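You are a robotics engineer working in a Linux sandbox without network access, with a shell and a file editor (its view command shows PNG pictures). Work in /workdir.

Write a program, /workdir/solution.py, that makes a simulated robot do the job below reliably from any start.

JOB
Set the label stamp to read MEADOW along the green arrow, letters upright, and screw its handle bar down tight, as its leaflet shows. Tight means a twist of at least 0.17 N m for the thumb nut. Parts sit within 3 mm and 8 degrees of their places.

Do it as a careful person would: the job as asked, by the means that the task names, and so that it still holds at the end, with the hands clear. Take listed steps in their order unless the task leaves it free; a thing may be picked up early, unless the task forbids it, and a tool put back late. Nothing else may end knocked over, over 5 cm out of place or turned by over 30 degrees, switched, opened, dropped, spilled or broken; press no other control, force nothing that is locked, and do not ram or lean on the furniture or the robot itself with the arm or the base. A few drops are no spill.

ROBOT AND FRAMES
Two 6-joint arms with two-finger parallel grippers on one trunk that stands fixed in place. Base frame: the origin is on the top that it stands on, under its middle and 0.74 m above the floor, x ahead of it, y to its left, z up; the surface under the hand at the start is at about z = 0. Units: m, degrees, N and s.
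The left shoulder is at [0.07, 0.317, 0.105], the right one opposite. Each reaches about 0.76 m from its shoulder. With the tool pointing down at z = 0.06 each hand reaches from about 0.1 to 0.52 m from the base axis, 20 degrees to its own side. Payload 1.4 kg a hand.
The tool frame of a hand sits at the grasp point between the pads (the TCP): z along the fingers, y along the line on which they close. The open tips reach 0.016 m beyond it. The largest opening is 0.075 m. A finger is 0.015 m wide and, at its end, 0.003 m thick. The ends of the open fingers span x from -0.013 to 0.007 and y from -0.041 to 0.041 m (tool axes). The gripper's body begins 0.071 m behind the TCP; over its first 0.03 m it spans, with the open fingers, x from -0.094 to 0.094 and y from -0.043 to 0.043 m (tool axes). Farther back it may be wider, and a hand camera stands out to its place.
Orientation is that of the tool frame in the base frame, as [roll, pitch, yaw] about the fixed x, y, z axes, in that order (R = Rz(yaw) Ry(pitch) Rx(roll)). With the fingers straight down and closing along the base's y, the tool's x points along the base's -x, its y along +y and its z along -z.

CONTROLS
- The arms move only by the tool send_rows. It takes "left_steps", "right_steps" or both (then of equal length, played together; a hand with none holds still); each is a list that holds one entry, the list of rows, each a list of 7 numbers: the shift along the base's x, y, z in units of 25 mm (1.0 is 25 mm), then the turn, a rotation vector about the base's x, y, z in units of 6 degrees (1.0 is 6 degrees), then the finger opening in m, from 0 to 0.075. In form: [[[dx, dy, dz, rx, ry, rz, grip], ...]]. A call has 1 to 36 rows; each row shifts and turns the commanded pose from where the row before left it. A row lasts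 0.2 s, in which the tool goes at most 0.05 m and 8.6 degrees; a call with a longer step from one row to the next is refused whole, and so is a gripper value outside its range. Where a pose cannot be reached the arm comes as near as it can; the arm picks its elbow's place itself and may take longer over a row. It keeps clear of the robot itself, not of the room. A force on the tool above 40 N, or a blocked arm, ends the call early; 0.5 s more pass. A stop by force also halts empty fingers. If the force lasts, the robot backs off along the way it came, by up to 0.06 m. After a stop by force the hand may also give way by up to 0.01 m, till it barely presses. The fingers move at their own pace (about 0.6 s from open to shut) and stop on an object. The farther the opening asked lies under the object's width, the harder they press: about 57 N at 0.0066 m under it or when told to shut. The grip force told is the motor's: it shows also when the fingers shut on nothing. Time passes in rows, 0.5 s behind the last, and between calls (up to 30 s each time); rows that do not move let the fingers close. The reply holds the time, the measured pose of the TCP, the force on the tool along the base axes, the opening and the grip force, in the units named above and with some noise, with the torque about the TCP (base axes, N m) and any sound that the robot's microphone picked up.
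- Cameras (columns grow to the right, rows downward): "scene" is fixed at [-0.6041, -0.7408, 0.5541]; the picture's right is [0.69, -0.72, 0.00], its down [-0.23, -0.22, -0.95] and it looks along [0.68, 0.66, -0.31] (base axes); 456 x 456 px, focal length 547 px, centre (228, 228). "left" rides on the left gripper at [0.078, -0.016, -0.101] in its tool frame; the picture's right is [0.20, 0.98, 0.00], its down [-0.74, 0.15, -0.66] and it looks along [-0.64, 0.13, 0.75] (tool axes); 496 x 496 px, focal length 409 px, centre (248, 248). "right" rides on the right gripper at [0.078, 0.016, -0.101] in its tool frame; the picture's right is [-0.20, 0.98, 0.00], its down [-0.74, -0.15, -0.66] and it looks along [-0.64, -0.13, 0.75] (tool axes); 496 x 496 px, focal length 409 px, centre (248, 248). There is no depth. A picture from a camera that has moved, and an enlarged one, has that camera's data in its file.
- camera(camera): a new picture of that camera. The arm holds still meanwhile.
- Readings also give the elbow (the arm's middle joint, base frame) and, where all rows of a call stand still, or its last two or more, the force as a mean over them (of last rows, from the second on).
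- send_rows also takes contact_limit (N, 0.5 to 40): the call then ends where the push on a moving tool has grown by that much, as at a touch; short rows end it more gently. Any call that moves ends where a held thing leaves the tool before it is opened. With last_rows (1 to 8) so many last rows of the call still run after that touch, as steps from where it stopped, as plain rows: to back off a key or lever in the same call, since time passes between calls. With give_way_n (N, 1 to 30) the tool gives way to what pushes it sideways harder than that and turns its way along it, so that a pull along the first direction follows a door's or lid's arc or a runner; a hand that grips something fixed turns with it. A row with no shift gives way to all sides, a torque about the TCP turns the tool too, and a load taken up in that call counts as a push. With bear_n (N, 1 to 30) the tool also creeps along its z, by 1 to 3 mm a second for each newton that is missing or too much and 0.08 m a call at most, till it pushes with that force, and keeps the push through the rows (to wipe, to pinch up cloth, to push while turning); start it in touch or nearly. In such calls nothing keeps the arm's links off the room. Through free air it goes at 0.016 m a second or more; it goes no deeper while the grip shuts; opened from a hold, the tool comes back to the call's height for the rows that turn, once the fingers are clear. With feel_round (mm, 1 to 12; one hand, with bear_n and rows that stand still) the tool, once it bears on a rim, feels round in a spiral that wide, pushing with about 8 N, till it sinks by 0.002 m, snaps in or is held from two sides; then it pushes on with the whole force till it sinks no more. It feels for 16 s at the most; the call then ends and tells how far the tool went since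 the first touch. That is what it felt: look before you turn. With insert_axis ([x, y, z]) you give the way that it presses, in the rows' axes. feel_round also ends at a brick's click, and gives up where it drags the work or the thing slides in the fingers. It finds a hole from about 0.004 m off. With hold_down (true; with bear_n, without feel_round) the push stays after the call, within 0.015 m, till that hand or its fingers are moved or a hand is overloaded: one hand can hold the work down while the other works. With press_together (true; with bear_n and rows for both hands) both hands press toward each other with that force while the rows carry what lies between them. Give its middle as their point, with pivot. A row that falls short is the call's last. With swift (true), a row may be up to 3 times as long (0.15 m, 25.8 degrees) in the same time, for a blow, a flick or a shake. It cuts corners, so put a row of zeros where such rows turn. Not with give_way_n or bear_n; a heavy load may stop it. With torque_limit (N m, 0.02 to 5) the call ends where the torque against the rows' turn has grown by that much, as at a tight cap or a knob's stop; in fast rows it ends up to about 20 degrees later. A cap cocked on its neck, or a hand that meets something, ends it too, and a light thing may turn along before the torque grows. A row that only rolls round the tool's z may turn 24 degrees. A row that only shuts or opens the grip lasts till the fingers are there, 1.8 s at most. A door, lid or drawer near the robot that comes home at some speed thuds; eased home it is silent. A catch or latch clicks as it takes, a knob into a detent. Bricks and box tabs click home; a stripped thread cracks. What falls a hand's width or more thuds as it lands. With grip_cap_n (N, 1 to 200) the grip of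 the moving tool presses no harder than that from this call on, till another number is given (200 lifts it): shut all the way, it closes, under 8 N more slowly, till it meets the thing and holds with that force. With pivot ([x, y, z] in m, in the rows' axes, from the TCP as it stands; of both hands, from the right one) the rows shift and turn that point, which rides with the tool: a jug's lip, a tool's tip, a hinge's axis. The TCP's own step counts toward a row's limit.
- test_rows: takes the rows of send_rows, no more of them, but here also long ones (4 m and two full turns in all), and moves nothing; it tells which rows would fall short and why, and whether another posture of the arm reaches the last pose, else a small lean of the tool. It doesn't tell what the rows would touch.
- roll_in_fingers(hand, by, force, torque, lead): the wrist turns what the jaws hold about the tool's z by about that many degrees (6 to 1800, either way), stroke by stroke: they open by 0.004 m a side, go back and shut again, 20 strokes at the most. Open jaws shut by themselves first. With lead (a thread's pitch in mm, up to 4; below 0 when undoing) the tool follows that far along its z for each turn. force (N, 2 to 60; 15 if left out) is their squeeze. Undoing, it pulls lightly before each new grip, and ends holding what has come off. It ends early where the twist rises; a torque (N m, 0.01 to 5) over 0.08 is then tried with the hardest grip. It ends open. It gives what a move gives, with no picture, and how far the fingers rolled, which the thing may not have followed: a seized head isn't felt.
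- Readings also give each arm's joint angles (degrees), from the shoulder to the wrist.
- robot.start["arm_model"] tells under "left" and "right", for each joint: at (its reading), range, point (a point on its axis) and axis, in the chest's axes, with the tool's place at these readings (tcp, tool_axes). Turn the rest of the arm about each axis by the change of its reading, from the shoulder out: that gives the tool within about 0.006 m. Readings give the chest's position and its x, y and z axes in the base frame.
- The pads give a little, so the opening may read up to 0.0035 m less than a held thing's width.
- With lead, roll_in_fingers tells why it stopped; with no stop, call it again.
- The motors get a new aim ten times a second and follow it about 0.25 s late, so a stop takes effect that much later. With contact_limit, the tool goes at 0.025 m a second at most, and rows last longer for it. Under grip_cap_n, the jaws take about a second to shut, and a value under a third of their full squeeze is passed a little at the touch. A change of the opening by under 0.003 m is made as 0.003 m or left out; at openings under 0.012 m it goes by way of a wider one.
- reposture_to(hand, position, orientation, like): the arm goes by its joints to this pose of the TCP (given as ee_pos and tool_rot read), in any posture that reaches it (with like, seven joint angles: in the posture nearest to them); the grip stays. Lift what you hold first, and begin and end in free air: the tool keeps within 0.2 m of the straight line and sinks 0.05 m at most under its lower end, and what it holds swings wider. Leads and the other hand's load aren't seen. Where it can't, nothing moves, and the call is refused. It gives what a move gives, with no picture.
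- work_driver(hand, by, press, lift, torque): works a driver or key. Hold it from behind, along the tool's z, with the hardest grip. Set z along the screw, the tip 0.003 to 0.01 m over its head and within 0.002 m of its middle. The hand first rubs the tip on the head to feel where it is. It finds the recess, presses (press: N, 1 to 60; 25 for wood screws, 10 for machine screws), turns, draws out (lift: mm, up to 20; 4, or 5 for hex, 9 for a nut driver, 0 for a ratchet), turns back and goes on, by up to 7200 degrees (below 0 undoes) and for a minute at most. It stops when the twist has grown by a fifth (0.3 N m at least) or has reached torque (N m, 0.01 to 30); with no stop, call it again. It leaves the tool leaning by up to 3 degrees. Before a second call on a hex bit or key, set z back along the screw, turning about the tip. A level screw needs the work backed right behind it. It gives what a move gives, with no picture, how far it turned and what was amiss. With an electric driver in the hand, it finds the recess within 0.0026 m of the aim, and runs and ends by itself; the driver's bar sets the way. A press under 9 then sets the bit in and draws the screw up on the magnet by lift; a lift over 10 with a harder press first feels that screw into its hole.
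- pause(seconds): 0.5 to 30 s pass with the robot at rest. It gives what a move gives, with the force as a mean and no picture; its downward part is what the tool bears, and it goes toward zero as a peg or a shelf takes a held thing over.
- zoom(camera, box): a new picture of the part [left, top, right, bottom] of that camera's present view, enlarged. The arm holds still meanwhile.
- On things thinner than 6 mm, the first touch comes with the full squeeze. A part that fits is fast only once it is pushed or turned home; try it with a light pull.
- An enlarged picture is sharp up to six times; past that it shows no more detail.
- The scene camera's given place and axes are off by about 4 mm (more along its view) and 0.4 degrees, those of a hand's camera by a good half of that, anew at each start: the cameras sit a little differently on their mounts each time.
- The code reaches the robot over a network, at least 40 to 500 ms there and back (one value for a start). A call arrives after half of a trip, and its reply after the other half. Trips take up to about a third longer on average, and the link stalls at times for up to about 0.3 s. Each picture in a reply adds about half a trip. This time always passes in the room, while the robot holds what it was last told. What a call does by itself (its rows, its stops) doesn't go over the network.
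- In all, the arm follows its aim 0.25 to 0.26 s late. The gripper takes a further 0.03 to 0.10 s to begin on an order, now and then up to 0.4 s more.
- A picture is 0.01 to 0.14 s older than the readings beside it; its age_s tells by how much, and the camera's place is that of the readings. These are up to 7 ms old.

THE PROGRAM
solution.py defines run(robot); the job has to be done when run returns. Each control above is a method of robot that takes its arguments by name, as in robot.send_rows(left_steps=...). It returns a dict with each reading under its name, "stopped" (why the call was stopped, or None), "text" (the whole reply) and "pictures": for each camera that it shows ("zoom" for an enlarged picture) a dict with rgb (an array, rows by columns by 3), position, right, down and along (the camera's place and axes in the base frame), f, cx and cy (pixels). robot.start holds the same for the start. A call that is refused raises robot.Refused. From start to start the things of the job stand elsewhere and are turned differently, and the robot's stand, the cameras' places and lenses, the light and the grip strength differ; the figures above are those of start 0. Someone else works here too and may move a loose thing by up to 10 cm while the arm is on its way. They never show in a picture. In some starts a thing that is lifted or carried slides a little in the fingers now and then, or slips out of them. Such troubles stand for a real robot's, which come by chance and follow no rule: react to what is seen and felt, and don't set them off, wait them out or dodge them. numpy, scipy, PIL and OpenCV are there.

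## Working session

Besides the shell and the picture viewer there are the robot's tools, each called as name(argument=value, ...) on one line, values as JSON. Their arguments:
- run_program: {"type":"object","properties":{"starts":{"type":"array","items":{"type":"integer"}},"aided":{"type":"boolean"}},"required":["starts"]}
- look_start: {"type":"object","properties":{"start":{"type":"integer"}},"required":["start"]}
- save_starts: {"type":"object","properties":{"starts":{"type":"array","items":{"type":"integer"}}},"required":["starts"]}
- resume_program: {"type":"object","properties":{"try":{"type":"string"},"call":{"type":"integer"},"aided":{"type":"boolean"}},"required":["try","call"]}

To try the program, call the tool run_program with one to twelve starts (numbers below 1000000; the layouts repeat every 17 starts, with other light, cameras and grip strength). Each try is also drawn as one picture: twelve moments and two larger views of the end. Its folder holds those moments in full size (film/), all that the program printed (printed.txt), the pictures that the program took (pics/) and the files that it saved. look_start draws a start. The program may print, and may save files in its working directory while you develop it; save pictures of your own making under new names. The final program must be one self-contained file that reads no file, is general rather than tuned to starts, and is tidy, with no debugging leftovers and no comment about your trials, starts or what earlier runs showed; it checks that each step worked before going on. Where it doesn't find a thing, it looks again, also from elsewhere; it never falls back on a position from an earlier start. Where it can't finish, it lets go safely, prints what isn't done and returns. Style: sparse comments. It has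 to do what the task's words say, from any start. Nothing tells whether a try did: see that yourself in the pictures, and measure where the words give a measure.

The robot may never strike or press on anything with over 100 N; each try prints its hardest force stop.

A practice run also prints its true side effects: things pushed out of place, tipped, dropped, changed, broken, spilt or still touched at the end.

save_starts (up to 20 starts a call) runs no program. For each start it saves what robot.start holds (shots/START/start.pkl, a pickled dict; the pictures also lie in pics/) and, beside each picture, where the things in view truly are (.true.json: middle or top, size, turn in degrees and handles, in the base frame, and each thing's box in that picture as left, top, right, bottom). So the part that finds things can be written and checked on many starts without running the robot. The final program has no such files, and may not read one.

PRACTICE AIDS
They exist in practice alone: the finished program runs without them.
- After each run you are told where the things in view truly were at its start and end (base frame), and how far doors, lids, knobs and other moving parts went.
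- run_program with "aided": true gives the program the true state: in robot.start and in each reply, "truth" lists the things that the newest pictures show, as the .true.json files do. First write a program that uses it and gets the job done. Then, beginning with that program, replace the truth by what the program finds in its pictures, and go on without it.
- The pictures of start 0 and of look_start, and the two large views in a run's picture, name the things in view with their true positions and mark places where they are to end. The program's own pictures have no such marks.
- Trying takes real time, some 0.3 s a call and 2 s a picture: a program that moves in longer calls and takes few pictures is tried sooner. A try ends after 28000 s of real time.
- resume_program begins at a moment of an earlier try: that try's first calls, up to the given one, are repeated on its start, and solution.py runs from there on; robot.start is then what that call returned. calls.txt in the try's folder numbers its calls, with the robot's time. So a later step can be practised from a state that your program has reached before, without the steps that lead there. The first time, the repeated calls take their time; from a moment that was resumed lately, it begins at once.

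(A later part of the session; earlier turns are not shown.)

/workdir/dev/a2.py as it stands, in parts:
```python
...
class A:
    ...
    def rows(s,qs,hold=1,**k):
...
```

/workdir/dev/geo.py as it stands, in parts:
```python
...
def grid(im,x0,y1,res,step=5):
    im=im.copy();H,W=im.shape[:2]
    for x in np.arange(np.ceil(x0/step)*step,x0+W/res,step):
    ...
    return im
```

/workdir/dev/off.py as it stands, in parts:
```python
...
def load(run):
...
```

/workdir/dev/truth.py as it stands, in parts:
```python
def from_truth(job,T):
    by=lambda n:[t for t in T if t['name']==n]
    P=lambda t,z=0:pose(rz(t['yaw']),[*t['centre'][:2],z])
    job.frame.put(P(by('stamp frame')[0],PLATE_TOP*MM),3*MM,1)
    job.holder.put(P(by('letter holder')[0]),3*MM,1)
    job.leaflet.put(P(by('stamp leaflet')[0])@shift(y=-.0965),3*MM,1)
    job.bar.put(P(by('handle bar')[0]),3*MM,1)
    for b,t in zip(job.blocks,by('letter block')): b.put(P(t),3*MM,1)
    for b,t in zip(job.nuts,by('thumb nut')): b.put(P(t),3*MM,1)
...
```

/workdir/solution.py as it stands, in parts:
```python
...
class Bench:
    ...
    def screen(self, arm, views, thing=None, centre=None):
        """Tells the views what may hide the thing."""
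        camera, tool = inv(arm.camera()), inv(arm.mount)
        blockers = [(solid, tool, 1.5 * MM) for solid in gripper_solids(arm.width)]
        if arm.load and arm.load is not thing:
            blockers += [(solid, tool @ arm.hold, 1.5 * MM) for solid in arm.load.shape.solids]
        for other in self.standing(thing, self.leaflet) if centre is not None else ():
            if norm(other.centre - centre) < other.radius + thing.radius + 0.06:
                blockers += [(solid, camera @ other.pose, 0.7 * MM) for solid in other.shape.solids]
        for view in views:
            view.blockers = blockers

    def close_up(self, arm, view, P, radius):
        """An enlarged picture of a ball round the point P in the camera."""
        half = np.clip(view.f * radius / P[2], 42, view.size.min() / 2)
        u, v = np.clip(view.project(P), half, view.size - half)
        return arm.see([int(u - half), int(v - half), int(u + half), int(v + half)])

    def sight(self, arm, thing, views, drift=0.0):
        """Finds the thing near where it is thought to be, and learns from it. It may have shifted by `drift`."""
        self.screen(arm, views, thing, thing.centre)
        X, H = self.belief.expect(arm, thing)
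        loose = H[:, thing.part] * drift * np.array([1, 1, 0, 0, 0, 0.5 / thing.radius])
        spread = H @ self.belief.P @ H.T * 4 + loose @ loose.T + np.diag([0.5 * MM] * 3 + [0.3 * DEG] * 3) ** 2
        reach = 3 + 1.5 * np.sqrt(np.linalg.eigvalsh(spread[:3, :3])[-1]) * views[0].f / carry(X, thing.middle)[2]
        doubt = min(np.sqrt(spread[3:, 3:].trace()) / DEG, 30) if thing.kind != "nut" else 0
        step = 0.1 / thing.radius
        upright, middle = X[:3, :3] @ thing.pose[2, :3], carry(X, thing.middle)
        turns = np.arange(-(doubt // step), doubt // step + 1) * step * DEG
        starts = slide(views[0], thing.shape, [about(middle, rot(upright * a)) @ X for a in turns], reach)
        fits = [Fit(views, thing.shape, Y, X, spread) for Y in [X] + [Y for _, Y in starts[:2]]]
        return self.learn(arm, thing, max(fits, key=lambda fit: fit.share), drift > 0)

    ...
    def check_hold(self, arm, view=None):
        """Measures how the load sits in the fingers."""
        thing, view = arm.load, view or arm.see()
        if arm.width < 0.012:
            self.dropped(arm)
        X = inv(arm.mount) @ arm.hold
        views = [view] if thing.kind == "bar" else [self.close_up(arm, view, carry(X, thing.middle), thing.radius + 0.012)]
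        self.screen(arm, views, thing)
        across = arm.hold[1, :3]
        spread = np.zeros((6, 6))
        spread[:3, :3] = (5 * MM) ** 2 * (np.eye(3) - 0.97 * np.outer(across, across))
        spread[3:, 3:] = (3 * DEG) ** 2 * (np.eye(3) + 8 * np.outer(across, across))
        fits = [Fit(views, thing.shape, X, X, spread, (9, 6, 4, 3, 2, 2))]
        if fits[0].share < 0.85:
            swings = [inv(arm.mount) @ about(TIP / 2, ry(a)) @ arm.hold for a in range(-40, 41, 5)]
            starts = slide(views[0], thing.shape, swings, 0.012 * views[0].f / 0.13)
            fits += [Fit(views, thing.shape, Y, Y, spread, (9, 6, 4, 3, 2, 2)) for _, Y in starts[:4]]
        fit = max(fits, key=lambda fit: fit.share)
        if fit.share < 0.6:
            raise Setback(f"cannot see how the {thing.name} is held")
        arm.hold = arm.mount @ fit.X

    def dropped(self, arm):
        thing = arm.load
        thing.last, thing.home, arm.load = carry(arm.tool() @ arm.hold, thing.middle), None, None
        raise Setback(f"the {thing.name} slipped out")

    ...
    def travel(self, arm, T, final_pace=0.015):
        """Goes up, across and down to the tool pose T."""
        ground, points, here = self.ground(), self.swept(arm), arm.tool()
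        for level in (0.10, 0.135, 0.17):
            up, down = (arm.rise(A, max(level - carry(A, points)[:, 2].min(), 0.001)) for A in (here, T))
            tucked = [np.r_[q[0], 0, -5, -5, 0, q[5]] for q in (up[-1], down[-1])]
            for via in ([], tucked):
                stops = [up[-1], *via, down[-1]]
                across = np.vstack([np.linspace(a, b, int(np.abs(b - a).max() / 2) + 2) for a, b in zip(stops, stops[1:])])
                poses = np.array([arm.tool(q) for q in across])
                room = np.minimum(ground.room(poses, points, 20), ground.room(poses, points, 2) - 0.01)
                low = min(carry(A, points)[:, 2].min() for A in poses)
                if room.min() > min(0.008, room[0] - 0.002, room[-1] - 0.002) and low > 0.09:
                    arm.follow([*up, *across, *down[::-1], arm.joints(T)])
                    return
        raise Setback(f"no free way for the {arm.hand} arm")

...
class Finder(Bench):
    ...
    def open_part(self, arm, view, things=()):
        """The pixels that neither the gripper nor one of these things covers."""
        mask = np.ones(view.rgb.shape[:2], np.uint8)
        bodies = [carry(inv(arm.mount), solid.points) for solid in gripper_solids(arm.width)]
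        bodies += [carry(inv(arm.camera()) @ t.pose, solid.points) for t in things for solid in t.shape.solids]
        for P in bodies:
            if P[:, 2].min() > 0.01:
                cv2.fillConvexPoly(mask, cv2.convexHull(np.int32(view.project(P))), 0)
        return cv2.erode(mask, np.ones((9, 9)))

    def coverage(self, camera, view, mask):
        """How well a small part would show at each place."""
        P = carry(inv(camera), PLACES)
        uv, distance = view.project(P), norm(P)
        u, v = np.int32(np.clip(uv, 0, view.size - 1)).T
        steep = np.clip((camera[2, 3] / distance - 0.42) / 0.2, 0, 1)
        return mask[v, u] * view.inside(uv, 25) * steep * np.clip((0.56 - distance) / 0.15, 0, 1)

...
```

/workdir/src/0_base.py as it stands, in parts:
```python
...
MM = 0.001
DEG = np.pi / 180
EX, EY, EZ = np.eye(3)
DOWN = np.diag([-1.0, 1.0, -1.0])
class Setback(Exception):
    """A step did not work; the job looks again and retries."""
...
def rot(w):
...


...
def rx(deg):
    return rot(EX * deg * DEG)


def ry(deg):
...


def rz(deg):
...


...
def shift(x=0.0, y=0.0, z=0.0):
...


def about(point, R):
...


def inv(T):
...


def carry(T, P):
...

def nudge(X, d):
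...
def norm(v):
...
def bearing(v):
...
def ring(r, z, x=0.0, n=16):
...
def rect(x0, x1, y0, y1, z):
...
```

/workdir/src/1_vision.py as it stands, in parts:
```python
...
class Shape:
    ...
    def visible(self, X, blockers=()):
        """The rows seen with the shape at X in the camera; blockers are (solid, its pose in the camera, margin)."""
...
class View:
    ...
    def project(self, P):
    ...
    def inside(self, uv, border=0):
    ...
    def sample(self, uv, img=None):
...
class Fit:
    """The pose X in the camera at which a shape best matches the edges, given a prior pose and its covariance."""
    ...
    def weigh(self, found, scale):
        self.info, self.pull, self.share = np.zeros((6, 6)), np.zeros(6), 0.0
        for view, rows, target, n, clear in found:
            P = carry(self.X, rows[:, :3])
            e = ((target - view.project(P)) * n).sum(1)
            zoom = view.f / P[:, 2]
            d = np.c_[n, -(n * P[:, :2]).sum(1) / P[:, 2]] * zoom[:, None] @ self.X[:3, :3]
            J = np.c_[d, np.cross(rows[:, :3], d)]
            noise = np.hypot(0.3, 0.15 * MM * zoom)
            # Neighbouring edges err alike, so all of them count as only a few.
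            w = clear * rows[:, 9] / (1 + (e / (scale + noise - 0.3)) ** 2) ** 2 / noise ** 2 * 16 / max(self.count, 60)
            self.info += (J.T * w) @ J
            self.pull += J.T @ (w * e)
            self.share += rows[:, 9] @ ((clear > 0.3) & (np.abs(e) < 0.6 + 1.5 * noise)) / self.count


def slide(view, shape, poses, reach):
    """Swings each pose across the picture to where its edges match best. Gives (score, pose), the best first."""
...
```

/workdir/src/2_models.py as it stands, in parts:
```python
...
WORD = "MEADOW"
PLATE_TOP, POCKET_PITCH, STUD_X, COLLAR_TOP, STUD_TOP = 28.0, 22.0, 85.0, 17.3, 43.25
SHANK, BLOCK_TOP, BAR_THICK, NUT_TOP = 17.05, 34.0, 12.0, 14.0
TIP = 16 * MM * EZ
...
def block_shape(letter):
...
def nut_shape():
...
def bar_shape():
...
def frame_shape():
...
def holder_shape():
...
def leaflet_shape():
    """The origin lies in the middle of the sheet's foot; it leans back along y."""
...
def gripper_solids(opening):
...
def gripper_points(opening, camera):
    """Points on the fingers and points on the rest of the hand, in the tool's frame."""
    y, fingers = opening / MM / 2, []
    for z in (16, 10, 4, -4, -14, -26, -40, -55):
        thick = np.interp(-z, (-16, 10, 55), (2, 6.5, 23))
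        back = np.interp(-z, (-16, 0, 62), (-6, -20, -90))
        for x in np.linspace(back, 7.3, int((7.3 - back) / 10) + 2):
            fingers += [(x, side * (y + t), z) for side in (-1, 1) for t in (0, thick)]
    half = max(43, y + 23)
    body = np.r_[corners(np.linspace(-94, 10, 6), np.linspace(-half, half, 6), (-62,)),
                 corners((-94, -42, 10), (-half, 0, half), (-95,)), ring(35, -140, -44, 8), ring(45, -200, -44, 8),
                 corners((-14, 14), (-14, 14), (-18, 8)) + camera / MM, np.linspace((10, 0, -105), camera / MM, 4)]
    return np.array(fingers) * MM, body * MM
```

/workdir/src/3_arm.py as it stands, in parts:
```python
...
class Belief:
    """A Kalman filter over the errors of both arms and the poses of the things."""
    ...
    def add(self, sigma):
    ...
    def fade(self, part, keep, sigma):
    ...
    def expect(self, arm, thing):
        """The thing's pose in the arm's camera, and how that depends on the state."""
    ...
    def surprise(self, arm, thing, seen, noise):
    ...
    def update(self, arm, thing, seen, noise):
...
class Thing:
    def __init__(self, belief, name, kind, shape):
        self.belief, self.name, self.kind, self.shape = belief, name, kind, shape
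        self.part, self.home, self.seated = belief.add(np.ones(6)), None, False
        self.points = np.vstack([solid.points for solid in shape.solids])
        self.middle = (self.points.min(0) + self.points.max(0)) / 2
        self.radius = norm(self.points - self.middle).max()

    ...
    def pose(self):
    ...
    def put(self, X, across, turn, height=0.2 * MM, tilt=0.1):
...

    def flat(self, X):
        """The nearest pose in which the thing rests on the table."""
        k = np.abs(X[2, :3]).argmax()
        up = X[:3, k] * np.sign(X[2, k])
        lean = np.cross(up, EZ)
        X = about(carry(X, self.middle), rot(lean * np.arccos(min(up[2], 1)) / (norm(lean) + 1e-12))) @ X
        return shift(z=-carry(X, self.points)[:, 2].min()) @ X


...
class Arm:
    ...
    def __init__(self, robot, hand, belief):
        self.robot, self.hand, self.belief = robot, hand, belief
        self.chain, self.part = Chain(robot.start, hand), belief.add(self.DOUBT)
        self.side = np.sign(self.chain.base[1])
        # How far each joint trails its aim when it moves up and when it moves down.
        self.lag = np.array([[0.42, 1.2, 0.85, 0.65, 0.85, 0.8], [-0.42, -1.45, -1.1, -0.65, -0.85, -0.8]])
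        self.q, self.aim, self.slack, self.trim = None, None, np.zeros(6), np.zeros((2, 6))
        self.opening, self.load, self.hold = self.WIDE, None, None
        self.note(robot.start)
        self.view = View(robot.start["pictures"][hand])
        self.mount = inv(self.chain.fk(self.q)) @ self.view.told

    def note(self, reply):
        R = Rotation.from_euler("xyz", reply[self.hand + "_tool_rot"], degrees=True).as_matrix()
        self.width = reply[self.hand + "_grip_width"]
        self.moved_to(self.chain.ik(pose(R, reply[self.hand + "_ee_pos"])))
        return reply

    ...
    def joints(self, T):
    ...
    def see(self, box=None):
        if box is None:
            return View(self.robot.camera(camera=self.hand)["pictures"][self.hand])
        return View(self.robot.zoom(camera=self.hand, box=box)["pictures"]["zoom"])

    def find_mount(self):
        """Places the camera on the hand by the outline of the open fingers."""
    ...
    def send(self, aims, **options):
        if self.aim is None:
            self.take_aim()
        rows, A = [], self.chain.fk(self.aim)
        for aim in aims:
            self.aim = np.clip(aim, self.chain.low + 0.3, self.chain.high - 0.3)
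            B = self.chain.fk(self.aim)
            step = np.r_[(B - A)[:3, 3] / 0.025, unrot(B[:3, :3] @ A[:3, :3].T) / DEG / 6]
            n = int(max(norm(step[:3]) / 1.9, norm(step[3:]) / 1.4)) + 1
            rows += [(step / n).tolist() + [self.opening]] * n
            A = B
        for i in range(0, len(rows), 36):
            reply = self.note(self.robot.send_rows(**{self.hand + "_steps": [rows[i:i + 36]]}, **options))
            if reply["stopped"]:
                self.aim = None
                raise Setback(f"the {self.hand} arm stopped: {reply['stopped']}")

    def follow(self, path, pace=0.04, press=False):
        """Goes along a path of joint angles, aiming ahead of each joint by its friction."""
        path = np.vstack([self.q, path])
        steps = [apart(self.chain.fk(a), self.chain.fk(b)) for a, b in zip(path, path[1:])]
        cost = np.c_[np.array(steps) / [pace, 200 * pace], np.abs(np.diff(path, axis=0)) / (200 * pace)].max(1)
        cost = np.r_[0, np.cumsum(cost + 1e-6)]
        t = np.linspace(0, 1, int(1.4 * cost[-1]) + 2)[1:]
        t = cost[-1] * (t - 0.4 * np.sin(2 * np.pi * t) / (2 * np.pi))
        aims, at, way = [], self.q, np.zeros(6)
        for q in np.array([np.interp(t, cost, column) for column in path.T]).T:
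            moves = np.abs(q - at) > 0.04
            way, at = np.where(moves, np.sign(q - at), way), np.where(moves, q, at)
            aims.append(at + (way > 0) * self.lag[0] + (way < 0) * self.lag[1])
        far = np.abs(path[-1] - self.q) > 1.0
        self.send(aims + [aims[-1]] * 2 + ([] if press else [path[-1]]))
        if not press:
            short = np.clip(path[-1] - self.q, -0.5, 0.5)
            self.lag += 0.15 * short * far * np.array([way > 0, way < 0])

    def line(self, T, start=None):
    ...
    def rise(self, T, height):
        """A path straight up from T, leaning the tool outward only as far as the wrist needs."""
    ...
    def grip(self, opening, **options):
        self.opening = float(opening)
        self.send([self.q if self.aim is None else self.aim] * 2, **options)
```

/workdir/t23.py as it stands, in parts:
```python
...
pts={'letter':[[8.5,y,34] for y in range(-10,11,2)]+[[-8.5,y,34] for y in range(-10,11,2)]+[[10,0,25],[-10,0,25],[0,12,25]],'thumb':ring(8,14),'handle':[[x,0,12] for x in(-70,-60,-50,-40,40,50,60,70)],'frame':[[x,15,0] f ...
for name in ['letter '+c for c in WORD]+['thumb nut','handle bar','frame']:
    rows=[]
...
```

View /workdir/p.png

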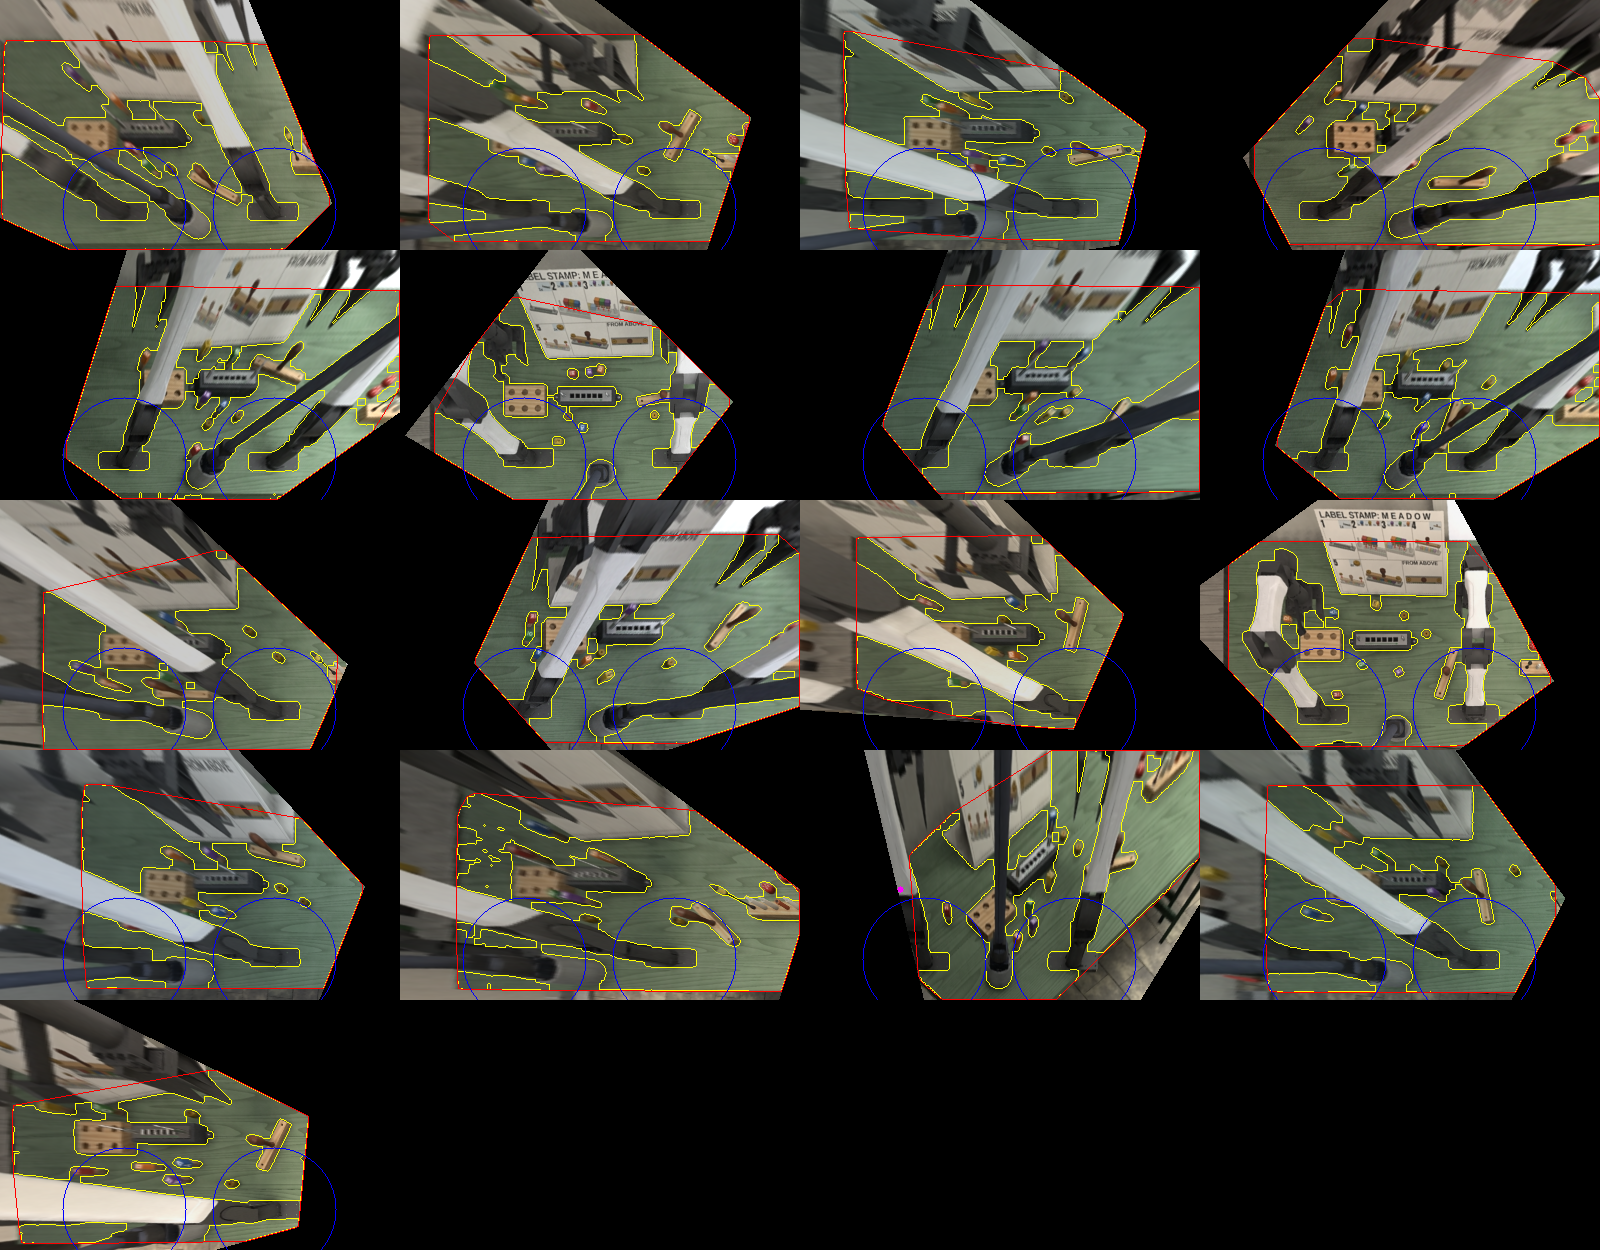

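```bash
cd /workdir && cp -r src dev/src_v1 && python3 - <<'EOF'
def sub(f,a,b,n=1):
    s=open(f).read(); assert a in s,(f,a); open(f,'w').write(s.replace(a,b,n))
# vision
f='src/1_vision.py'
sub(f,'''        self.info, self.pull, self.share = np.zeros((6, 6)), np.zeros(6), 0.0
''','''        self.info, self.pull, votes = np.zeros((6, 6)), np.zeros(6), []
''')
sub(f,'''            self.share += rows[:, 9] @ ((clear > 0.3) & (np.abs(e) < 0.6 + 1.5 * noise)) / self.count
''','''            votes.append([(clear > 0.3) & (np.abs(e) < 0.6 + 1.5 * noise), rows[:, 9], rows[:, 6:9].any(1)])
        met, weight, printed = np.hstack(votes)
        self.share = met @ weight / self.count
        if printed.sum() > 34:
            self.share = min(self.share, 0.1 + np.average(met, weights=weight * printed))
''')
# models
f='src/2_models.py'
sub(f,"ring(35, -140, -44, 8), ring(45, -200, -44, 8),","ring(35, -140, -44, 8), ring(60, -200, -44, 12),")
# arm
f='src/3_arm.py'
sub(f,'''    def __init__(self, belief, name, kind, shape):
        self.belief, self.name, self.kind, self.shape = belief, name, kind, shape
        self.part, self.home, self.seated = belief.add(np.ones(6)), None, False
''','''    def __init__(self, belief, name, kind, shape, hue=0j):
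        self.belief, self.name, self.kind, self.shape, self.hue = belief, name, kind, shape, hue
        self.part, self.home, self.last = belief.add(np.ones(6)), None, None
        self.seated, self.shunned = False, 0
''')
sub(f,'''    def flat(self, X):''','''    def loosen(self, across, turn, height=0.0):
        self.belief.fade(self.part, 1, [across, across, height, 0, 0, turn * DEG])

    def lose(self, last):
        self.last, self.home, self.seated = last, None, False

    def rests(self):
        """The ways in which the thing can rest on the table, its middle over the origin; upright first."""
        turns = [rx(0), rx(90), rx(-90), ry(90), ry(-90), rx(180)][:{"block": 6, "nut": 6, "bar": 3}.get(self.kind, 1)]
        return [self.flat(pose(R, -R @ self.middle)) for R in turns]

    def flat(self, X):''')
sub(f,'''        self.opening, self.load, self.hold = self.WIDE, None, None
''','''        self.opening, self.load, self.hold, self.tuned = self.WIDE, None, None, False
''')
sub(f,'''            return View(self.robot.camera(camera=self.hand)["pictures"][self.hand])
        return View(self.robot.zoom(camera=self.hand, box=box)["pictures"]["zoom"])
''','''            return View(self.note(self.robot.camera(camera=self.hand))["pictures"][self.hand])
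        return View(self.robot.zoom(camera=self.hand, box=box)["pictures"]["zoom"])
''')
sub(f,'''        for i in range(0, len(rows), 36):
            reply = self.note(self.robot.send_rows(**{self.hand + "_steps": [rows[i:i + 36]]}, **options))
            if reply["stopped"]:
                self.aim = None
                raise Setback(f"the {self.hand} arm stopped: {reply['stopped']}")

    def follow(self, path, pace=0.04, press=False):
''','''        return all(self.play(rows[i:i + 36], **options) for i in range(0, len(rows), 36))

    def play(self, rows, **options):
        """False if the rows ended at the torque limit that was asked for."""
        reply = self.note(self.robot.send_rows(**{self.hand + "_steps": [rows]}, **options))
        if reply["stopped"]:
            self.aim = None
            if "torque_limit" not in options or "torque" not in reply["stopped"]:
                raise Setback(f"the {self.hand} arm {reply['stopped']}")
        return not reply["stopped"]

    def follow(self, path, pace=0.04, press=False, **options):
''')
sub(f,'''        self.send(aims + [aims[-1]] * 2 + ([] if press else [path[-1]]))
        if not press:
            short = np.clip(path[-1] - self.q, -0.5, 0.5)
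            self.lag += 0.15 * short * far * np.array([way > 0, way < 0])
''','''        arrived = self.send(aims + [aims[-1]] * 2 + ([] if press else [path[-1]]), **options)
        if not press:
            short = np.clip(path[-1] - self.q, -0.5, 0.5)
            self.lag += 0.15 * short * far * np.array([way > 0, way < 0])
        return arrived
''')
sub(f,'''        self.opening = float(opening)
        self.send([self.q if self.aim is None else self.aim] * 2, **options)
''','''        self.opening = min(float(opening), self.WIDE)
        self.play([[0] * 6 + [self.opening]] * 2, **options)
''')
sub(f,'''        self.width = reply[self.hand + "_grip_width"]
''','''        self.width, self.twist = reply[self.hand + "_grip_width"], reply[self.hand + "_wrist_torque"][2]
''')
EOF
cat > src/4_plan.py <<'EOF'


# ---------------------------------------------------------------- grasps and room

class Grasps:
    """Tool poses in a part's frame, each with the part's width there and whether it can be set in place so."""

    def __init__(self, poses, width, final=True, cost=0.0, force=30):
        self.poses, self.force = np.array(poses), force
        self.width, self.final, self.cost = (np.broadcast_to(v, len(poses)) for v in (width, final, cost))


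def tool_pose(heading, lean, point, depth=0.0, aside=0.0):
    """The jaws close along a level axis, about which the tool leans; the fingertips reach `depth` past the point."""
    R = rz(heading) @ ry(-lean) @ DOWN
    return pose(R, point + R @ (np.array([aside, 0, depth]) - TIP))


def options(*ranges):
    return np.array(np.meshgrid(*ranges)).reshape(len(ranges), -1)


def block_grasps():
    heading, lean, aside = choices = options(range(0, 360, 90), range(-180, 180, 10), (0, 3 * MM))
    across = heading % 180 == 0
    final = across & (abs(lean - 10) <= 20) & ((aside > 0) == ((heading == 180) & (lean < 20)))
    poses = [tool_pose(h, a, 25.5 * MM * EZ, 2 * MM, s) for h, a, s in choices.T]
    return Grasps(poses, np.where(across, 24 * MM, 20 * MM), final, 200 * aside)


def bar_grasps():
    heading, lean = choices = options(range(0, 360, 15), range(-130, 131, 10))
    askew = abs(heading % 180 - 90)
    poses = [tool_pose(h, a, 48 * MM * EZ, 9 * MM) for h, a in choices.T]
    return Grasps(poses, 29.6 * MM, (askew <= 30) & (abs(lean - 15) <= 15), askew / 12, 45)


def nut_grasps():
    _, lean = choices = options(range(0, 360, 15), range(-180, 180, 10))
    poses = [tool_pose(h, a, 9 * MM * EZ, (5 - 2.5 * abs(np.sin(a * DEG))) * MM) for h, a in choices.T]
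    return Grasps(poses, 24.6 * MM, abs(lean - 5) <= 5)


GRASPS = {"block": block_grasps(), "bar": bar_grasps(), "nut": nut_grasps()}
PLAY = 0.018


class Ground:
    """Heights of all that stands on the table, grown sideways by a few margins, and the way past the table's rim."""
    CELL, CORNER, SIZE = 0.002, np.array([-0.3, -0.9]), np.array([650, 900])

    def __init__(self, bodies, rim):
        height, outside = np.zeros(self.SIZE, np.float32), np.ones(self.SIZE, np.uint8)
        for P in sorted(bodies, key=lambda P: P[:, 2].max()):
            self.paint(height, P, float(P[:, 2].max()))
        self.grown = {m: cv2.dilate(height, cv2.getStructuringElement(cv2.MORPH_ELLIPSE, (m + 1, m + 1)))
                      for m in (2, 6, 10, 20)}
        self.paint(outside, rim, 0)
        self.outside = cv2.distanceTransform(outside, cv2.DIST_L2, 3) * self.CELL

    def paint(self, grid, P, value):
        outline = cv2.convexHull(np.int32((P[:, 1::-1] - self.CORNER[::-1]) / self.CELL * 16))
        cv2.fillConvexPoly(grid, outline, value, shift=4)

    def under(self, T, points, grid):
        P = np.float32(points) @ np.float32(T[..., :3, :3]).swapaxes(-1, -2) + np.float32(T[..., None, :3, 3])
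        cell = np.clip(np.int32((P[..., :2] - np.float32(self.CORNER)) / self.CELL + 0.5), 0, self.SIZE - 1)
        return P[..., 2], grid[cell[..., 0], cell[..., 1]]

    def room(self, T, points, margin):
        """For each pose in T, the least height of the points over the grown ground."""
        return np.subtract(*self.under(T, points, self.grown[margin])).min(-1)

    def overhang(self, T, points):
        """How far the points reach past the table as far as it was seen; a wall may stand there."""
        return self.under(T, points, self.outside)[1].max(-1)

    def hand_cost(self, T, opening, camera):
        fingers, body = gripper_points(opening, camera)
        overhang = self.overhang(T, body)
        fits = (self.room(T, fingers, 2) > 1 * MM) & (self.room(T, body, 6) > 4 * MM) & (overhang < 0.07)
        cost = 3.0 * (self.room(T, fingers, 6) < 1 * MM) + 4.0 * (self.room(T, body, 10) < 8 * MM)
        return np.where(fits, cost + 1.5 * (self.room(T, body, 20) < 15 * MM) + 1000 * overhang, np.inf)


def grasp_costs(arms, grasps, poses, ground, lift, slant=0.2):
    """What each grasp costs with the part at each pose: an array by pose, arm and grasp; inf where it is impossible."""
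    up = poses[:, 2, :3] @ grasps.poses[:, :3, 1:3].transpose(2, 1, 0)
    i, k = np.nonzero((np.abs(up[0]) < slant) & (up[1] < -0.5))
    T = poses[i] @ grasps.poses[k]
    awkward = (np.arccos(np.clip(-T[:, 2, 2], -1, 1)) / DEG / 18) ** 2 + (T[:, 2, 1] / 0.15) ** 2 + grasps.cost[k]
    costs = np.full((len(poses), len(arms), len(grasps.poses)), np.inf)
    for a, arm in enumerate(arms):
        q = arm.joints(T)
        margin = np.minimum(arm.chain.margin(q), arm.chain.margin(arm.joints(shift(z=lift) @ T)))
        for width in np.unique(grasps.width):
            ok = np.flatnonzero((margin > 2.5) & (grasps.width[k] == width))
            for part in np.array_split(ok, len(ok) // 2000 + 1):
                cost = ground.hand_cost(T[part], width + PLAY, arm.mount[:3, 3]) + awkward[part]
                costs[i[part], a, k[part]] = cost + 4 / margin[part] + np.maximum(q[part, 1] - 55, 0) / 15
    return costs
EOF
cat > src/5_world.py <<'EOF'


# ---------------------------------------------------------------- looking and moving among the things

class Bench:
    TUCKED = np.array([0, -25, 25, -5, 0, 0.0])

    def __init__(self, robot):
        self.robot, self.belief = robot, Belief()
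        self.arms = [Arm(robot, hand, self.belief) for hand in ("left", "right")]
        self.active = self.arms[1]
        self.frame = Thing(self.belief, "stamp frame", "frame", frame_shape())
        self.holder = Thing(self.belief, "letter holder", "holder", holder_shape())
        self.leaflet = Thing(self.belief, "leaflet", "leaflet", leaflet_shape())
        self.blocks = [Thing(self.belief, "letter " + c, "block", block_shape(c), HUES[c]) for c in WORD]
        self.bar = Thing(self.belief, "handle bar", "bar", bar_shape())
        self.nuts = [Thing(self.belief, f"thumb nut {i}", "nut", nut_shape(), HUES["brass"]) for i in (1, 2)]
        self.parts = [*self.blocks, self.bar, *self.nuts]
        self.things = [self.frame, self.holder, self.leaflet, *self.parts]
        self.rim = np.vstack([ring(0.27, 0) + arm.chain.base for arm in self.arms])

    def standing(self, *but):
        return [t for t in self.things if t.known and t not in but and all(t is not arm.load for arm in self.arms)]

    def ground(self, *but):
        bodies = [carry(t.pose, solid.points) for t in self.standing(*but) for solid in t.shape.solids]
        rim = np.vstack([self.rim, *bodies])
        bodies += [ring(r, z) * MM for r, z in ((47, 45), (36, 85), (20, 600))]
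        bodies += [ring(38, 400) * MM + arm.chain.base for arm in self.arms]
        return Ground(bodies, rim)

    def screen(self, arm, views, thing, centre=None):
        """Tells the views what may hide the thing."""
        camera, tool = inv(arm.camera()), inv(arm.mount)
        blockers = [(solid, tool, 1.5 * MM) for solid in gripper_solids(arm.width)]
        if arm.load and arm.load is not thing:
            blockers += [(solid, tool @ arm.hold, 1.5 * MM) for solid in arm.load.shape.solids]
        for other in self.standing(thing, self.leaflet) if centre is not None else ():
            if norm(other.centre - centre) < other.radius + thing.radius + 0.06:
                blockers += [(solid, camera @ other.pose, 0.7 * MM) for solid in other.shape.solids
                             if solid.outside(carry(inv(other.pose), centre)) or thing.radius > 0.05]
        for view in views:
            view.blockers = blockers

    def close_up(self, arm, view, P, radius):
        """An enlarged picture of a ball round the point P in the camera."""
        half = np.clip(view.f * radius / P[2], 42, view.size.min() / 2)
        u, v = np.clip(view.project(P), half, view.size - half)
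        return arm.see([int(u - half), int(v - half), int(u + half), int(v + half)])

    def sight(self, arm, thing, views, drift=0.0):
        """Finds the thing near where it is thought to be, and learns from it. It may have shifted by `drift`."""
        self.screen(arm, views, thing, thing.centre)
        X, H = self.belief.expect(arm, thing)
        loose = H[:, thing.part] * drift * np.array([1, 1, 0, 0, 0, 0.5 / thing.radius])
        spread = H @ self.belief.P @ H.T * 4 + loose @ loose.T + np.diag([0.5 * MM] * 3 + [0.3 * DEG] * 3) ** 2
        upright, middle = X[:3, :3] @ thing.pose[2, :3], carry(X, thing.middle)
        reach = 3 + 1.5 * np.sqrt(np.linalg.eigvalsh(spread[:3, :3])[-1]) * views[0].f / max(middle[2], 0.05)
        doubt, step = min(np.sqrt(spread[3:, 3:].trace()) / DEG, 30), 0.1 / thing.radius
        turns = np.arange(-(doubt // step), doubt // step + 1) * step * DEG
        starts = slide(views[0], thing.shape, [about(middle, rot(upright * a)) @ X for a in turns], reach)
        fits = [Fit(views, thing.shape, Y, X, spread) for Y in [X] + [Y for _, Y in starts[:2]]]
        fit = max(fits, key=lambda fit: fit.share)
        if fit.share < 0.68 or fit.count < 30:
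            return False
        return self.learn(arm, thing, fit, 25 if drift else 60) or (drift > 0 and self.adopt(arm, thing, fit))

    def learn(self, arm, thing, fit, limit):
        """Takes the fit into the belief unless it is too far from what was expected."""
        noise = np.linalg.inv(fit.info + np.diag([1 / 0.05] * 3 + [1.0] * 3) ** 2)
        seen = nudge(fit.X, noise @ fit.pull)
        if self.belief.surprise(arm, thing, seen, noise) > limit:
            return False
        self.belief.update(arm, thing, seen, noise)
        arm.tuned = True
        return True

    def adopt(self, arm, thing, fit):
        """Gives the thing a new place: flat on the table if the fit allows, else on or against something."""
        X, last = arm.camera() @ fit.X, thing.centre if thing.known else thing.last
        thing.put(thing.flat(X), 0.03, 20)
        if self.learn(arm, thing, fit, 25):
            return True
        thing.put(X, 0.02, 10, 0.02, 10)
        propped = self.ground(thing, self.leaflet).room(X, thing.points, 20)
        if thing in self.parts and arm.tuned and carry(X, thing.points)[:, 2].min() > -6 * MM and propped < 6 * MM:
            return self.learn(arm, thing, fit, 25)
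        thing.lose(last)
        return False

    def check_hold(self, arm):
        """Measures how the load sits in the fingers, and gives the pictures."""
        thing, views = arm.load, [arm.see()]
        self.check_grip(arm)
        X = inv(arm.mount) @ arm.hold
        if thing.kind != "bar":
            views.append(self.close_up(arm, views[0], carry(X, thing.middle), thing.radius + 0.016))
        self.screen(arm, views, thing)
        across, spread = arm.hold[1, :3], np.zeros((6, 6))
        spread[:3, :3] = (5 * MM) ** 2 * (np.eye(3) - 0.97 * np.outer(across, across))
        spread[3:, 3:] = (3 * DEG) ** 2 * (np.eye(3) + 8 * np.outer(across, across))
        fits = [Fit(views[-1:], thing.shape, X, X, spread, (9, 6, 4, 3, 2, 2))]
        if fits[0].share < 0.85:
            swings = [inv(arm.mount) @ about(TIP / 2, ry(a) @ rz(b)) @ arm.hold
                      for a in range(-40, 41, 5) for b in ((0, -4, 4, -8, 8) if thing.kind == "bar" else (0,))]
            starts = slide(views[-1], thing.shape, swings, 0.1 * views[-1].f)
            fits += [Fit(views[-1:], thing.shape, Y, Y, spread, (14, 9, 6, 4, 3, 2, 2)) for _, Y in starts[:5]]
        fit = max(fits, key=lambda fit: fit.share)
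        if fit.share < 0.62:
            raise Setback(f"cannot see how the {thing.name} is held")
        arm.hold = arm.mount @ fit.X
        return views

    def check_grip(self, arm):
        if arm.load and arm.width < 0.008:
            thing, arm.load = arm.load, None
            thing.lose(carry(arm.tool() @ arm.hold, thing.middle))
            raise Setback(f"the {thing.name} slipped out")

    def swept(self, arm):
        points = list(gripper_points(arm.width if arm.load else max(arm.width, arm.opening), arm.mount[:3, 3]))
        if arm.load:
            points.append(carry(arm.hold, arm.load.bulk))
        return np.vstack(points)

    def travel(self, arm, T, pace=0.04):
        """Goes up, across and down to the tool pose T; with the arm drawn in on the way if need be."""
        ground, points, here = self.ground(), self.swept(arm), arm.tool()
        if arm.chain.margin(arm.joints(T)) < -1:
            raise Setback(f"the {arm.hand} arm cannot reach")
        ways = []
        for level in (0.095, 0.13, 0.17):
            up, down = (arm.rise(A, max(level - carry(A, points)[:, 2].min(), 0.001)) for A in (here, T))
            for tuck in (None, (0, -2, -5, 0), self.TUCKED[1:5], (-15, -5, -5, 0)):
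                stops = [up[-1], *([np.r_[q[0], tuck, q[5]] for q in (up[-1], down[-1])] if tuck is not None else ()), down[-1]]
                across = np.vstack([np.linspace(a, b, int(np.abs(b - a).max() / 2) + 2) for a, b in zip(stops, stops[1:])])
                poses = np.array([arm.tool(q) for q in across])
                room = np.minimum(ground.room(poses, points, 20), ground.room(poses, points, 2) - 0.01)
                overhang = ground.overhang(poses, points)
                fault = (max(min(0.008, room[0] - 0.002, room[-1] - 0.002) - room.min(), 0)
                         + max(overhang.max() - overhang[[0, -1]].max() - 0.003, 0)
                         + max(0.085 - min(carry(A, points)[:, 2].min() for A in poses), 0))
                ways.append((fault, [*up, *across, *down[::-1], arm.joints(T)]))
                if not fault:
                    return arm.follow(ways[-1][1], pace)
        fault, way = min(ways, key=lambda way: way[0])
        if fault > 0.012:
            raise Setback(f"no free way for the {arm.hand} arm")
        return arm.follow(way, pace / 2)

    def park(self, arm):
        q = self.TUCKED + [50 * arm.side, 0, 0, 0, 0, 0]
        if np.abs(arm.q - q).max() > 5:
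            self.travel(arm, arm.tool(q))

    def use(self, arm):
        self.active = arm
        for other in self.arms:
            if other is not arm:
                self.park(other)
EOF
cat > src/6_find.py <<'EOF'


# ---------------------------------------------------------------- searching the table

CELL = 0.004
TABLE = np.stack(np.meshgrid(np.arange(-0.1, 0.9, CELL), np.arange(-0.8, 0.8, CELL), [0.0], indexing="ij"), -1)[:, :, 0]
PLACES = TABLE[::5, ::5].reshape(-1, 3) + 0.015 * EZ
LOOKOUTS = np.array([[base, shoulder, elbow, -5, yaw, roll] for base in range(-90, 91, 15)
                     for shoulder, elbow in ((-25, 25), (-12, 10), (0, -2), (20, -28), (35, -45))
                     for yaw, roll in ((0, 0), (-10, 55), (10, -55), (-8, 105), (8, -105))], float)

# Large things from above: rectangles in mm, painted in turn with how much table, wood and light grey speak for them.
PATTERNS = {
    "frame": [((-135, 135, -57, 57), (0.3, 0, 0)), ((-112, 112, -34, 34), (-1, 0, -1)),
              ((-100, 100, -22, 22), (-1, 0, 1)), ((-64, 64, -8, 8), (-1, 0, -0.5))],
    "holder": [((-100, 100, -80, 80), (0, -1, 0)), ((-78, 78, -58, 58), (-1, 1, 0))],
    "bar": [((-122, 122, -36, 36), (0, -0.5, 0)), ((-100, 100, -14, 14), (-0.5, 1, 0))],
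    "leaflet": [((-250, 250, -30, 0), (1, 0, 0)), ((-250, 250, 0, 50), (2, 0, 0)), ((-210, 210, 0, 50), (-1.5, 0, 0.5))],
}


class Snapshot:
    """A wide picture sorted by colour. A hue is a complex number, 0 for grey, judged against the table's."""

    def __init__(self, view, mask):
        r, g, b = np.moveaxis(np.log(view.img + 6), 2, 0)
        self.view, self.mask, self.hue, light = view, mask, 0.87 * (r - b) + 1j * (g - (r + b) / 2), (r + g + b) / 3
        table = (np.abs(self.hue.imag - 0.23) < 0.13) & (np.abs(self.hue.real) < 0.4) & (mask > 0)
        if table.mean() > 0.05:
            self.hue += HUES["table"] - np.median(self.hue.real[table]) - 1j * np.median(self.hue.imag[table])
            light -= np.median(light[table])
        else:
            light -= np.median(light)
        wood = (np.abs(np.angle(self.hue / HUES["wood"] + 1e-9)) < 0.5) & (np.abs(np.abs(self.hue) - 0.38) < 0.22)
        grey = (np.abs(self.hue) < 0.1) * np.clip(light / 0.5 + 0.5, -1, 1)
        self.classes = np.float32(np.dstack([np.abs(self.hue - HUES["table"]) < 0.08, wood, grey, mask]) * mask[..., None])

    def from_above(self, camera, height, steepest=0.33):
        """The shares of table, wood, light grey and of all that is seen, on the level plane at this height."""
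        P = carry(inv(camera), TABLE + height * EZ)
        uv = self.view.project(P)
        seen = (P[..., 2] > 0.02) & self.view.inside(uv) & (camera[2, 3] - height > steepest * norm(P))
        return self.view.sample(np.clip(uv, -1, 1e4), self.classes) * seen[..., None]

    def blobs(self, camera, hue):
        """Points in the camera where a patch of this hue has about the size of a small part."""
        share = self.hue / hue
        like = (np.abs(share) > 0.55) & (np.abs(np.angle(share)) < (0.24 if hue.real > 0 else 0.45))
        like = cv2.morphologyEx(np.uint8(like) * self.mask, cv2.MORPH_CLOSE, np.ones((7, 7)))
        _, _, stats, centres = cv2.connectedComponentsWithStats(like)
        for i in np.argsort(-stats[1:, 4]) + 1:
            ray = self.view.ray(centres[i])
            P = ray * (camera[2, 3] - 0.02) / max(-camera[2, :3] @ ray, 0.01)
            if norm(P) < 0.56 and 130 < stats[i, 4] * (P[2] / self.view.f / MM) ** 2 < 2000:
                yield P


def match(top, pattern, step, turns=180):
    """The best few places of a pattern in a view from above, as (score, pose)."""
    half = int(np.hypot(*np.abs(pattern[0][0])[1:3]) * MM / CELL) + 8
    padded = np.pad(np.float32(top[..., :3]), ((half, half), (half, half), (0, 0)))
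    scores = []
    for yaw in range(0, turns, step):
        kernel = np.zeros((2 * half + 1, 2 * half + 1, 3), np.float32)
        for box, weights in pattern:
            outline = (rect(*box, 0) @ rz(yaw).T)[:, 1::-1] * (1 - 2 / np.abs(rect(*box, 0)).max()) * MM / CELL + half
            cv2.fillConvexPoly(kernel, np.int32(outline * 16), weights, shift=4)
        full = np.maximum(kernel[..., :2].max(2), np.abs(kernel[..., 2])).sum()
        scores.append(cv2.matchTemplate(padded, kernel, cv2.TM_CCORR) / full)
    best, yaw = np.max(scores, 0), np.argmax(scores, 0) * step
    for _ in range(3):
        at = np.unravel_index(best.argmax(), best.shape)
        yield best[at], pose(rz(yaw[at]), TABLE[at])
        best[norm(TABLE - TABLE[at]) < 0.06] = 0


class Finder(Bench):
    LOOSE = np.diag([0.02] * 3 + [12 * DEG] * 3) ** 2

    def __init__(self, robot):
        super().__init__(robot)
        self.album, self.chart, self.blind = [], np.zeros((*TABLE.shape[:2], 4)), True
        view = View(robot.start["pictures"]["scene"])
        self.widen_rim(Snapshot(view, np.ones(view.rgb.shape[:2], np.uint8)).from_above(view.told, 0, 0.2))

    def widen_rim(self, top):
        table = cv2.morphologyEx(np.uint8(top[..., 0] > 0.5), cv2.MORPH_OPEN, np.ones((7, 7)))
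        points = np.vstack([self.rim, TABLE[table > 0]])
        self.rim = points[ConvexHull(points[:, :2]).vertices]

    def open_part(self, arm, view, things=()):
        """The pixels that neither the gripper nor one of these things covers."""
        mask = np.ones(view.rgb.shape[:2], np.uint8)
        bodies = [carry(inv(arm.mount), solid.points) for solid in gripper_solids(arm.width)]
        bodies += [carry(inv(arm.camera()) @ t.pose, solid.points) for t in things for solid in t.shape.solids]
        for P in bodies:
            if P[:, 2].min() > 0.005:
                cv2.fillConvexPoly(mask, cv2.convexHull(np.int32(view.project(P))), 0)
        return cv2.erode(mask, np.ones((9, 9)))

    def coverage(self, camera, view, mask):
        """How well a small part would show at each place."""
        P = carry(inv(camera), PLACES)
        uv, distance = view.project(P), norm(P)
        u, v = np.int32(np.clip(uv, 0, view.size - 1)).T
        steep = np.clip((camera[2, 3] / distance - 0.42) / 0.2, 0, 1)
        return mask[v, u] * view.inside(uv, 25) * steep * np.clip((0.56 - distance) / 0.15, 0, 1)

    def go_and_look(self, weight, used):
        """Takes the arm and posture that show most of the weighted places."""
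        ground, choices = self.ground(), []
        for arm in self.arms:
            mask = cv2.erode(self.open_part(arm, arm.view), np.ones((31, 31)))
            poses, points = np.array([arm.tool(q) for q in LOOKOUTS]), self.swept(arm)
            free = (ground.room(poses, points, 20) > 0.03) & (ground.overhang(poses, points) == 0)
            for i in np.flatnonzero(free & (LOOKOUTS[:, 1] <= (0 if self.blind else 90))):
                way = np.abs(LOOKOUTS[i] - arm.q) @ [1, 1, 1, 0, 0, 0.4] + 150 * (arm is not self.active)
                gain = weight @ self.coverage(poses[i] @ arm.mount, arm.view, mask) / (200 + way)
                choices.append((gain * ((arm, i) not in used), arm, i))
        _, arm, i = max(choices, key=lambda choice: choice[0])
        used.add((arm, i))
        self.use(arm)
        arm.opening = arm.WIDE
        self.travel(arm, arm.tool(LOOKOUTS[i]))
        return arm

    def identify(self, arm, thing, views, groups, reach):
        """Tries groups of poses in turn and gives the first fit that is good in spite of its look-alikes, or None."""
        def best(starts, reaches):
            return max((Fit(views, thing.shape, X, X, self.LOOSE, reaches) for X in starts), key=lambda fit: fit.share)

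        for poses in groups:
            starts = slide(views[0], thing.shape, inv(arm.camera()) @ poses, reach)
            if starts and starts[0][0] > 0.2:
                fit = best([X for _, X in starts[:5]], (reach // 7, reach // 10, 6, 4, 3, 2, 2))
                if fit.share > 0.45:
                    fit = best([fit.X @ twin for twin in TWINS[thing.kind]], (reach // 8, 6, 4, 3, 2, 2))
                if fit.share > 0.78 and fit.count > 0.45 * len(views) * self.full_count(thing, fit):
                    return fit
        return None

    def full_count(self, thing, fit):
        return thing.shape.visible(fit.X)[:, 9].sum()

    def spot_small(self, arm, shot, thing, zooms):
        camera = arm.camera()
        for P in shot.blobs(camera, thing.hue):
            centre = carry(camera, P)
            if centre[0] < -0.1 or min(norm(centre - a.chain.base) for a in self.arms) > 0.68:
                continue
            if arm.tuned and any(norm(t.centre - centre) < 0.018 for t in self.standing(thing) if t.hue):
                continue
            key = next((key for key in zooms if norm(key - P) < 0.008), tuple(P))
            zooms[key] = zooms.get(key) or self.close_up(arm, shot.view, P, 0.035)
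            self.screen(arm, [zooms[key]], thing, centre)
            groups = []
            for rest in thing.rests():
                head = carry(rest, [0, 0, thing.points[:, 2].max() - 0.007])
                at = camera[:3, 3] + (centre - camera[:3, 3]) * (camera[2, 3] - head[2]) / (camera[2, 3] - centre[2])
                turns = (0,) if thing.kind == "nut" and abs(rest[2, 2]) > 0.5 else range(0, 360, 15)
                groups.append([pose(rz(a), at) @ shift(*-head) @ rest for a in turns])
            lying = groups[1] + groups[5] if thing.kind == "nut" else sum(groups[1:], [])
            fit = self.identify(arm, thing, [zooms[key]], [groups[0], lying], 120)
            same = [t for t in self.standing() if t.hue == thing.hue]
            if fit and not any(self.recognise(arm, t, fit) for t in same) and self.adopt(arm, thing, fit):
                return

    def recognise(self, arm, thing, fit):
        """Whether the fit shows this known thing. A nut's spin cannot be seen, so it is taken over."""
        if thing.kind == "nut":
            D = inv(fit.X) @ inv(arm.camera()) @ thing.pose
            fit.spin(bearing(D[:3, 0]))
        return self.learn(arm, thing, fit, 30)

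    def spot_large(self, arm, shot, thing):
        """Gives where the thing seems to lie if too little of it shows to be sure."""
        camera, lead = arm.camera(), None
        top = {"frame": PLATE_TOP, "holder": 18, "bar": BAR_THICK}[thing.kind] * MM
        for lift in (0, 0.04) if thing is self.bar and thing.last is not None else (0,):
            for score, X in match(shot.from_above(camera, top + lift), PATTERNS[thing.kind], 4):
                if score < 0.3:
                    break
                self.screen(arm, [shot.view], thing, X[:3, 3])
                groups = [[shift(z=lift) @ X @ pose(rz(a + b)) @ rest for a in (-5, -2.5, 0, 2.5, 5) for b in (0, 180)]
                          for rest in thing.rests()[:2]]
                fit = self.identify(arm, thing, [shot.view], groups, 42)
                if fit and self.adopt(arm, thing, fit):
                    return None
                lead = X[:3, 3] if lead is None and score > 0.4 else lead
        return lead

    def update_chart(self):
        """Lays the pictures so far on the table, by what is now known of the arms, and seeks the leaflet's foot."""
        self.chart[:] = 0
        for arm, q, shot in self.album:
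            if arm.tuned:
                self.chart += shot.from_above(arm.tool(q) @ arm.mount, 0)
        arm, q, shot = self.album[-1]
        if arm.tuned:
            self.widen_rim(shot.from_above(arm.camera(), 0, 0.5))
        score, X = next(match(self.chart / np.maximum(self.chart[..., 3:], 1), PATTERNS["leaflet"], 3, 360))
        if score > 0.6:
            self.leaflet.put(X, 5 * MM, 2)
        self.blind &= not self.leaflet.known and len(self.album) < 14

    def look_round(self, arm):
        """Looks for all that is missing in a new picture. Gives how well each place showed, and leads to follow."""
        view, zooms = arm.see(), {}
        shot = Snapshot(view, self.open_part(arm, view))
        for thing in self.standing(self.leaflet, *self.blocks, *self.nuts) if arm.tuned else ():
            if view.inside(view.project(carry(inv(arm.camera()), thing.centre)), 20) and thing is not self.holder:
                self.sight(arm, thing, [view])
        for thing in (*self.blocks, *self.nuts):
            if not (thing.known and arm.tuned):
                self.spot_small(arm, shot, thing, zooms)
        leads = [self.spot_large(arm, shot, thing) for thing in (self.frame, self.holder, self.bar) if not thing.known]
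        if not self.surveyed:
            self.album.append((arm, arm.q, shot))
            self.update_chart()
        mask = cv2.erode(self.open_part(arm, view, self.standing(self.leaflet)), np.ones((21, 21)))
        return self.coverage(arm.camera(), view, mask), [lead for lead in leads if lead is not None]

    def around(self, point, radius):
        return np.exp(-0.5 * (norm((PLACES - point)[:, :2]) / radius) ** 2)

    def search(self, needed, wanted=()):
        """Looks from one place after another, first where a missing thing last was."""
        r = np.min([norm(PLACES - arm.chain.base) for arm in self.arms], axis=0)
        reachable = (r > 0.06) * np.clip((0.66 - r) / 0.1, 0, 1) * np.clip(PLACES[:, 0] / 0.1 + 0.2, 0.03, 1)
        unseen, extra, used = np.ones(len(PLACES)), np.zeros(len(PLACES)), set()
        for count in range(45):
            missing = [t for t in (*needed, *(wanted if count < 18 else ())) if not t.known]
            if not missing:
                return
            weight = sum(np.exp(-(PLACES[:, 1] / 0.6) ** 4) if t.last is None else
                         0.01 + self.around(t.last, 0.07) + 0.1 * self.around(t.last, 0.2) for t in missing) / len(missing)
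            try:
                arm = self.go_and_look(reachable * weight * unseen + extra, used) if count else self.active
            except Setback:
                continue
            shown, leads = self.look_round(arm)
            unseen *= 1 - 0.85 * shown
            extra = 3 * self.around(leads[0], 0.06) if leads and not extra.any() else 0 * extra
        if not all(t.known for t in needed):
            raise Setback("cannot find the " + ", the ".join(t.name for t in needed if not t.known))

    def survey(self):
        for arm in self.arms:
            for base in (0, -25, 25, -50):
                if arm.find_mount():
                    break
                self.travel(arm, arm.tool(self.TUCKED + [base * arm.side, 0, 0, 0, 0, 0]))
        self.search([self.frame, *self.parts], [self.holder, self.leaflet])
        self.surveyed, self.blind = True, False

    def bare(self, points):
        """Whether the table was seen bare all round these points."""
        table = cv2.blur(np.float32(self.chart[..., 0] > 0.4 * self.chart[..., 3]), (15, 15))
        return table[tuple(np.int32((points - TABLE[0, 0])[:, :2] / CELL).T)] > 0.8
EOF
```

```text
(no output)
```

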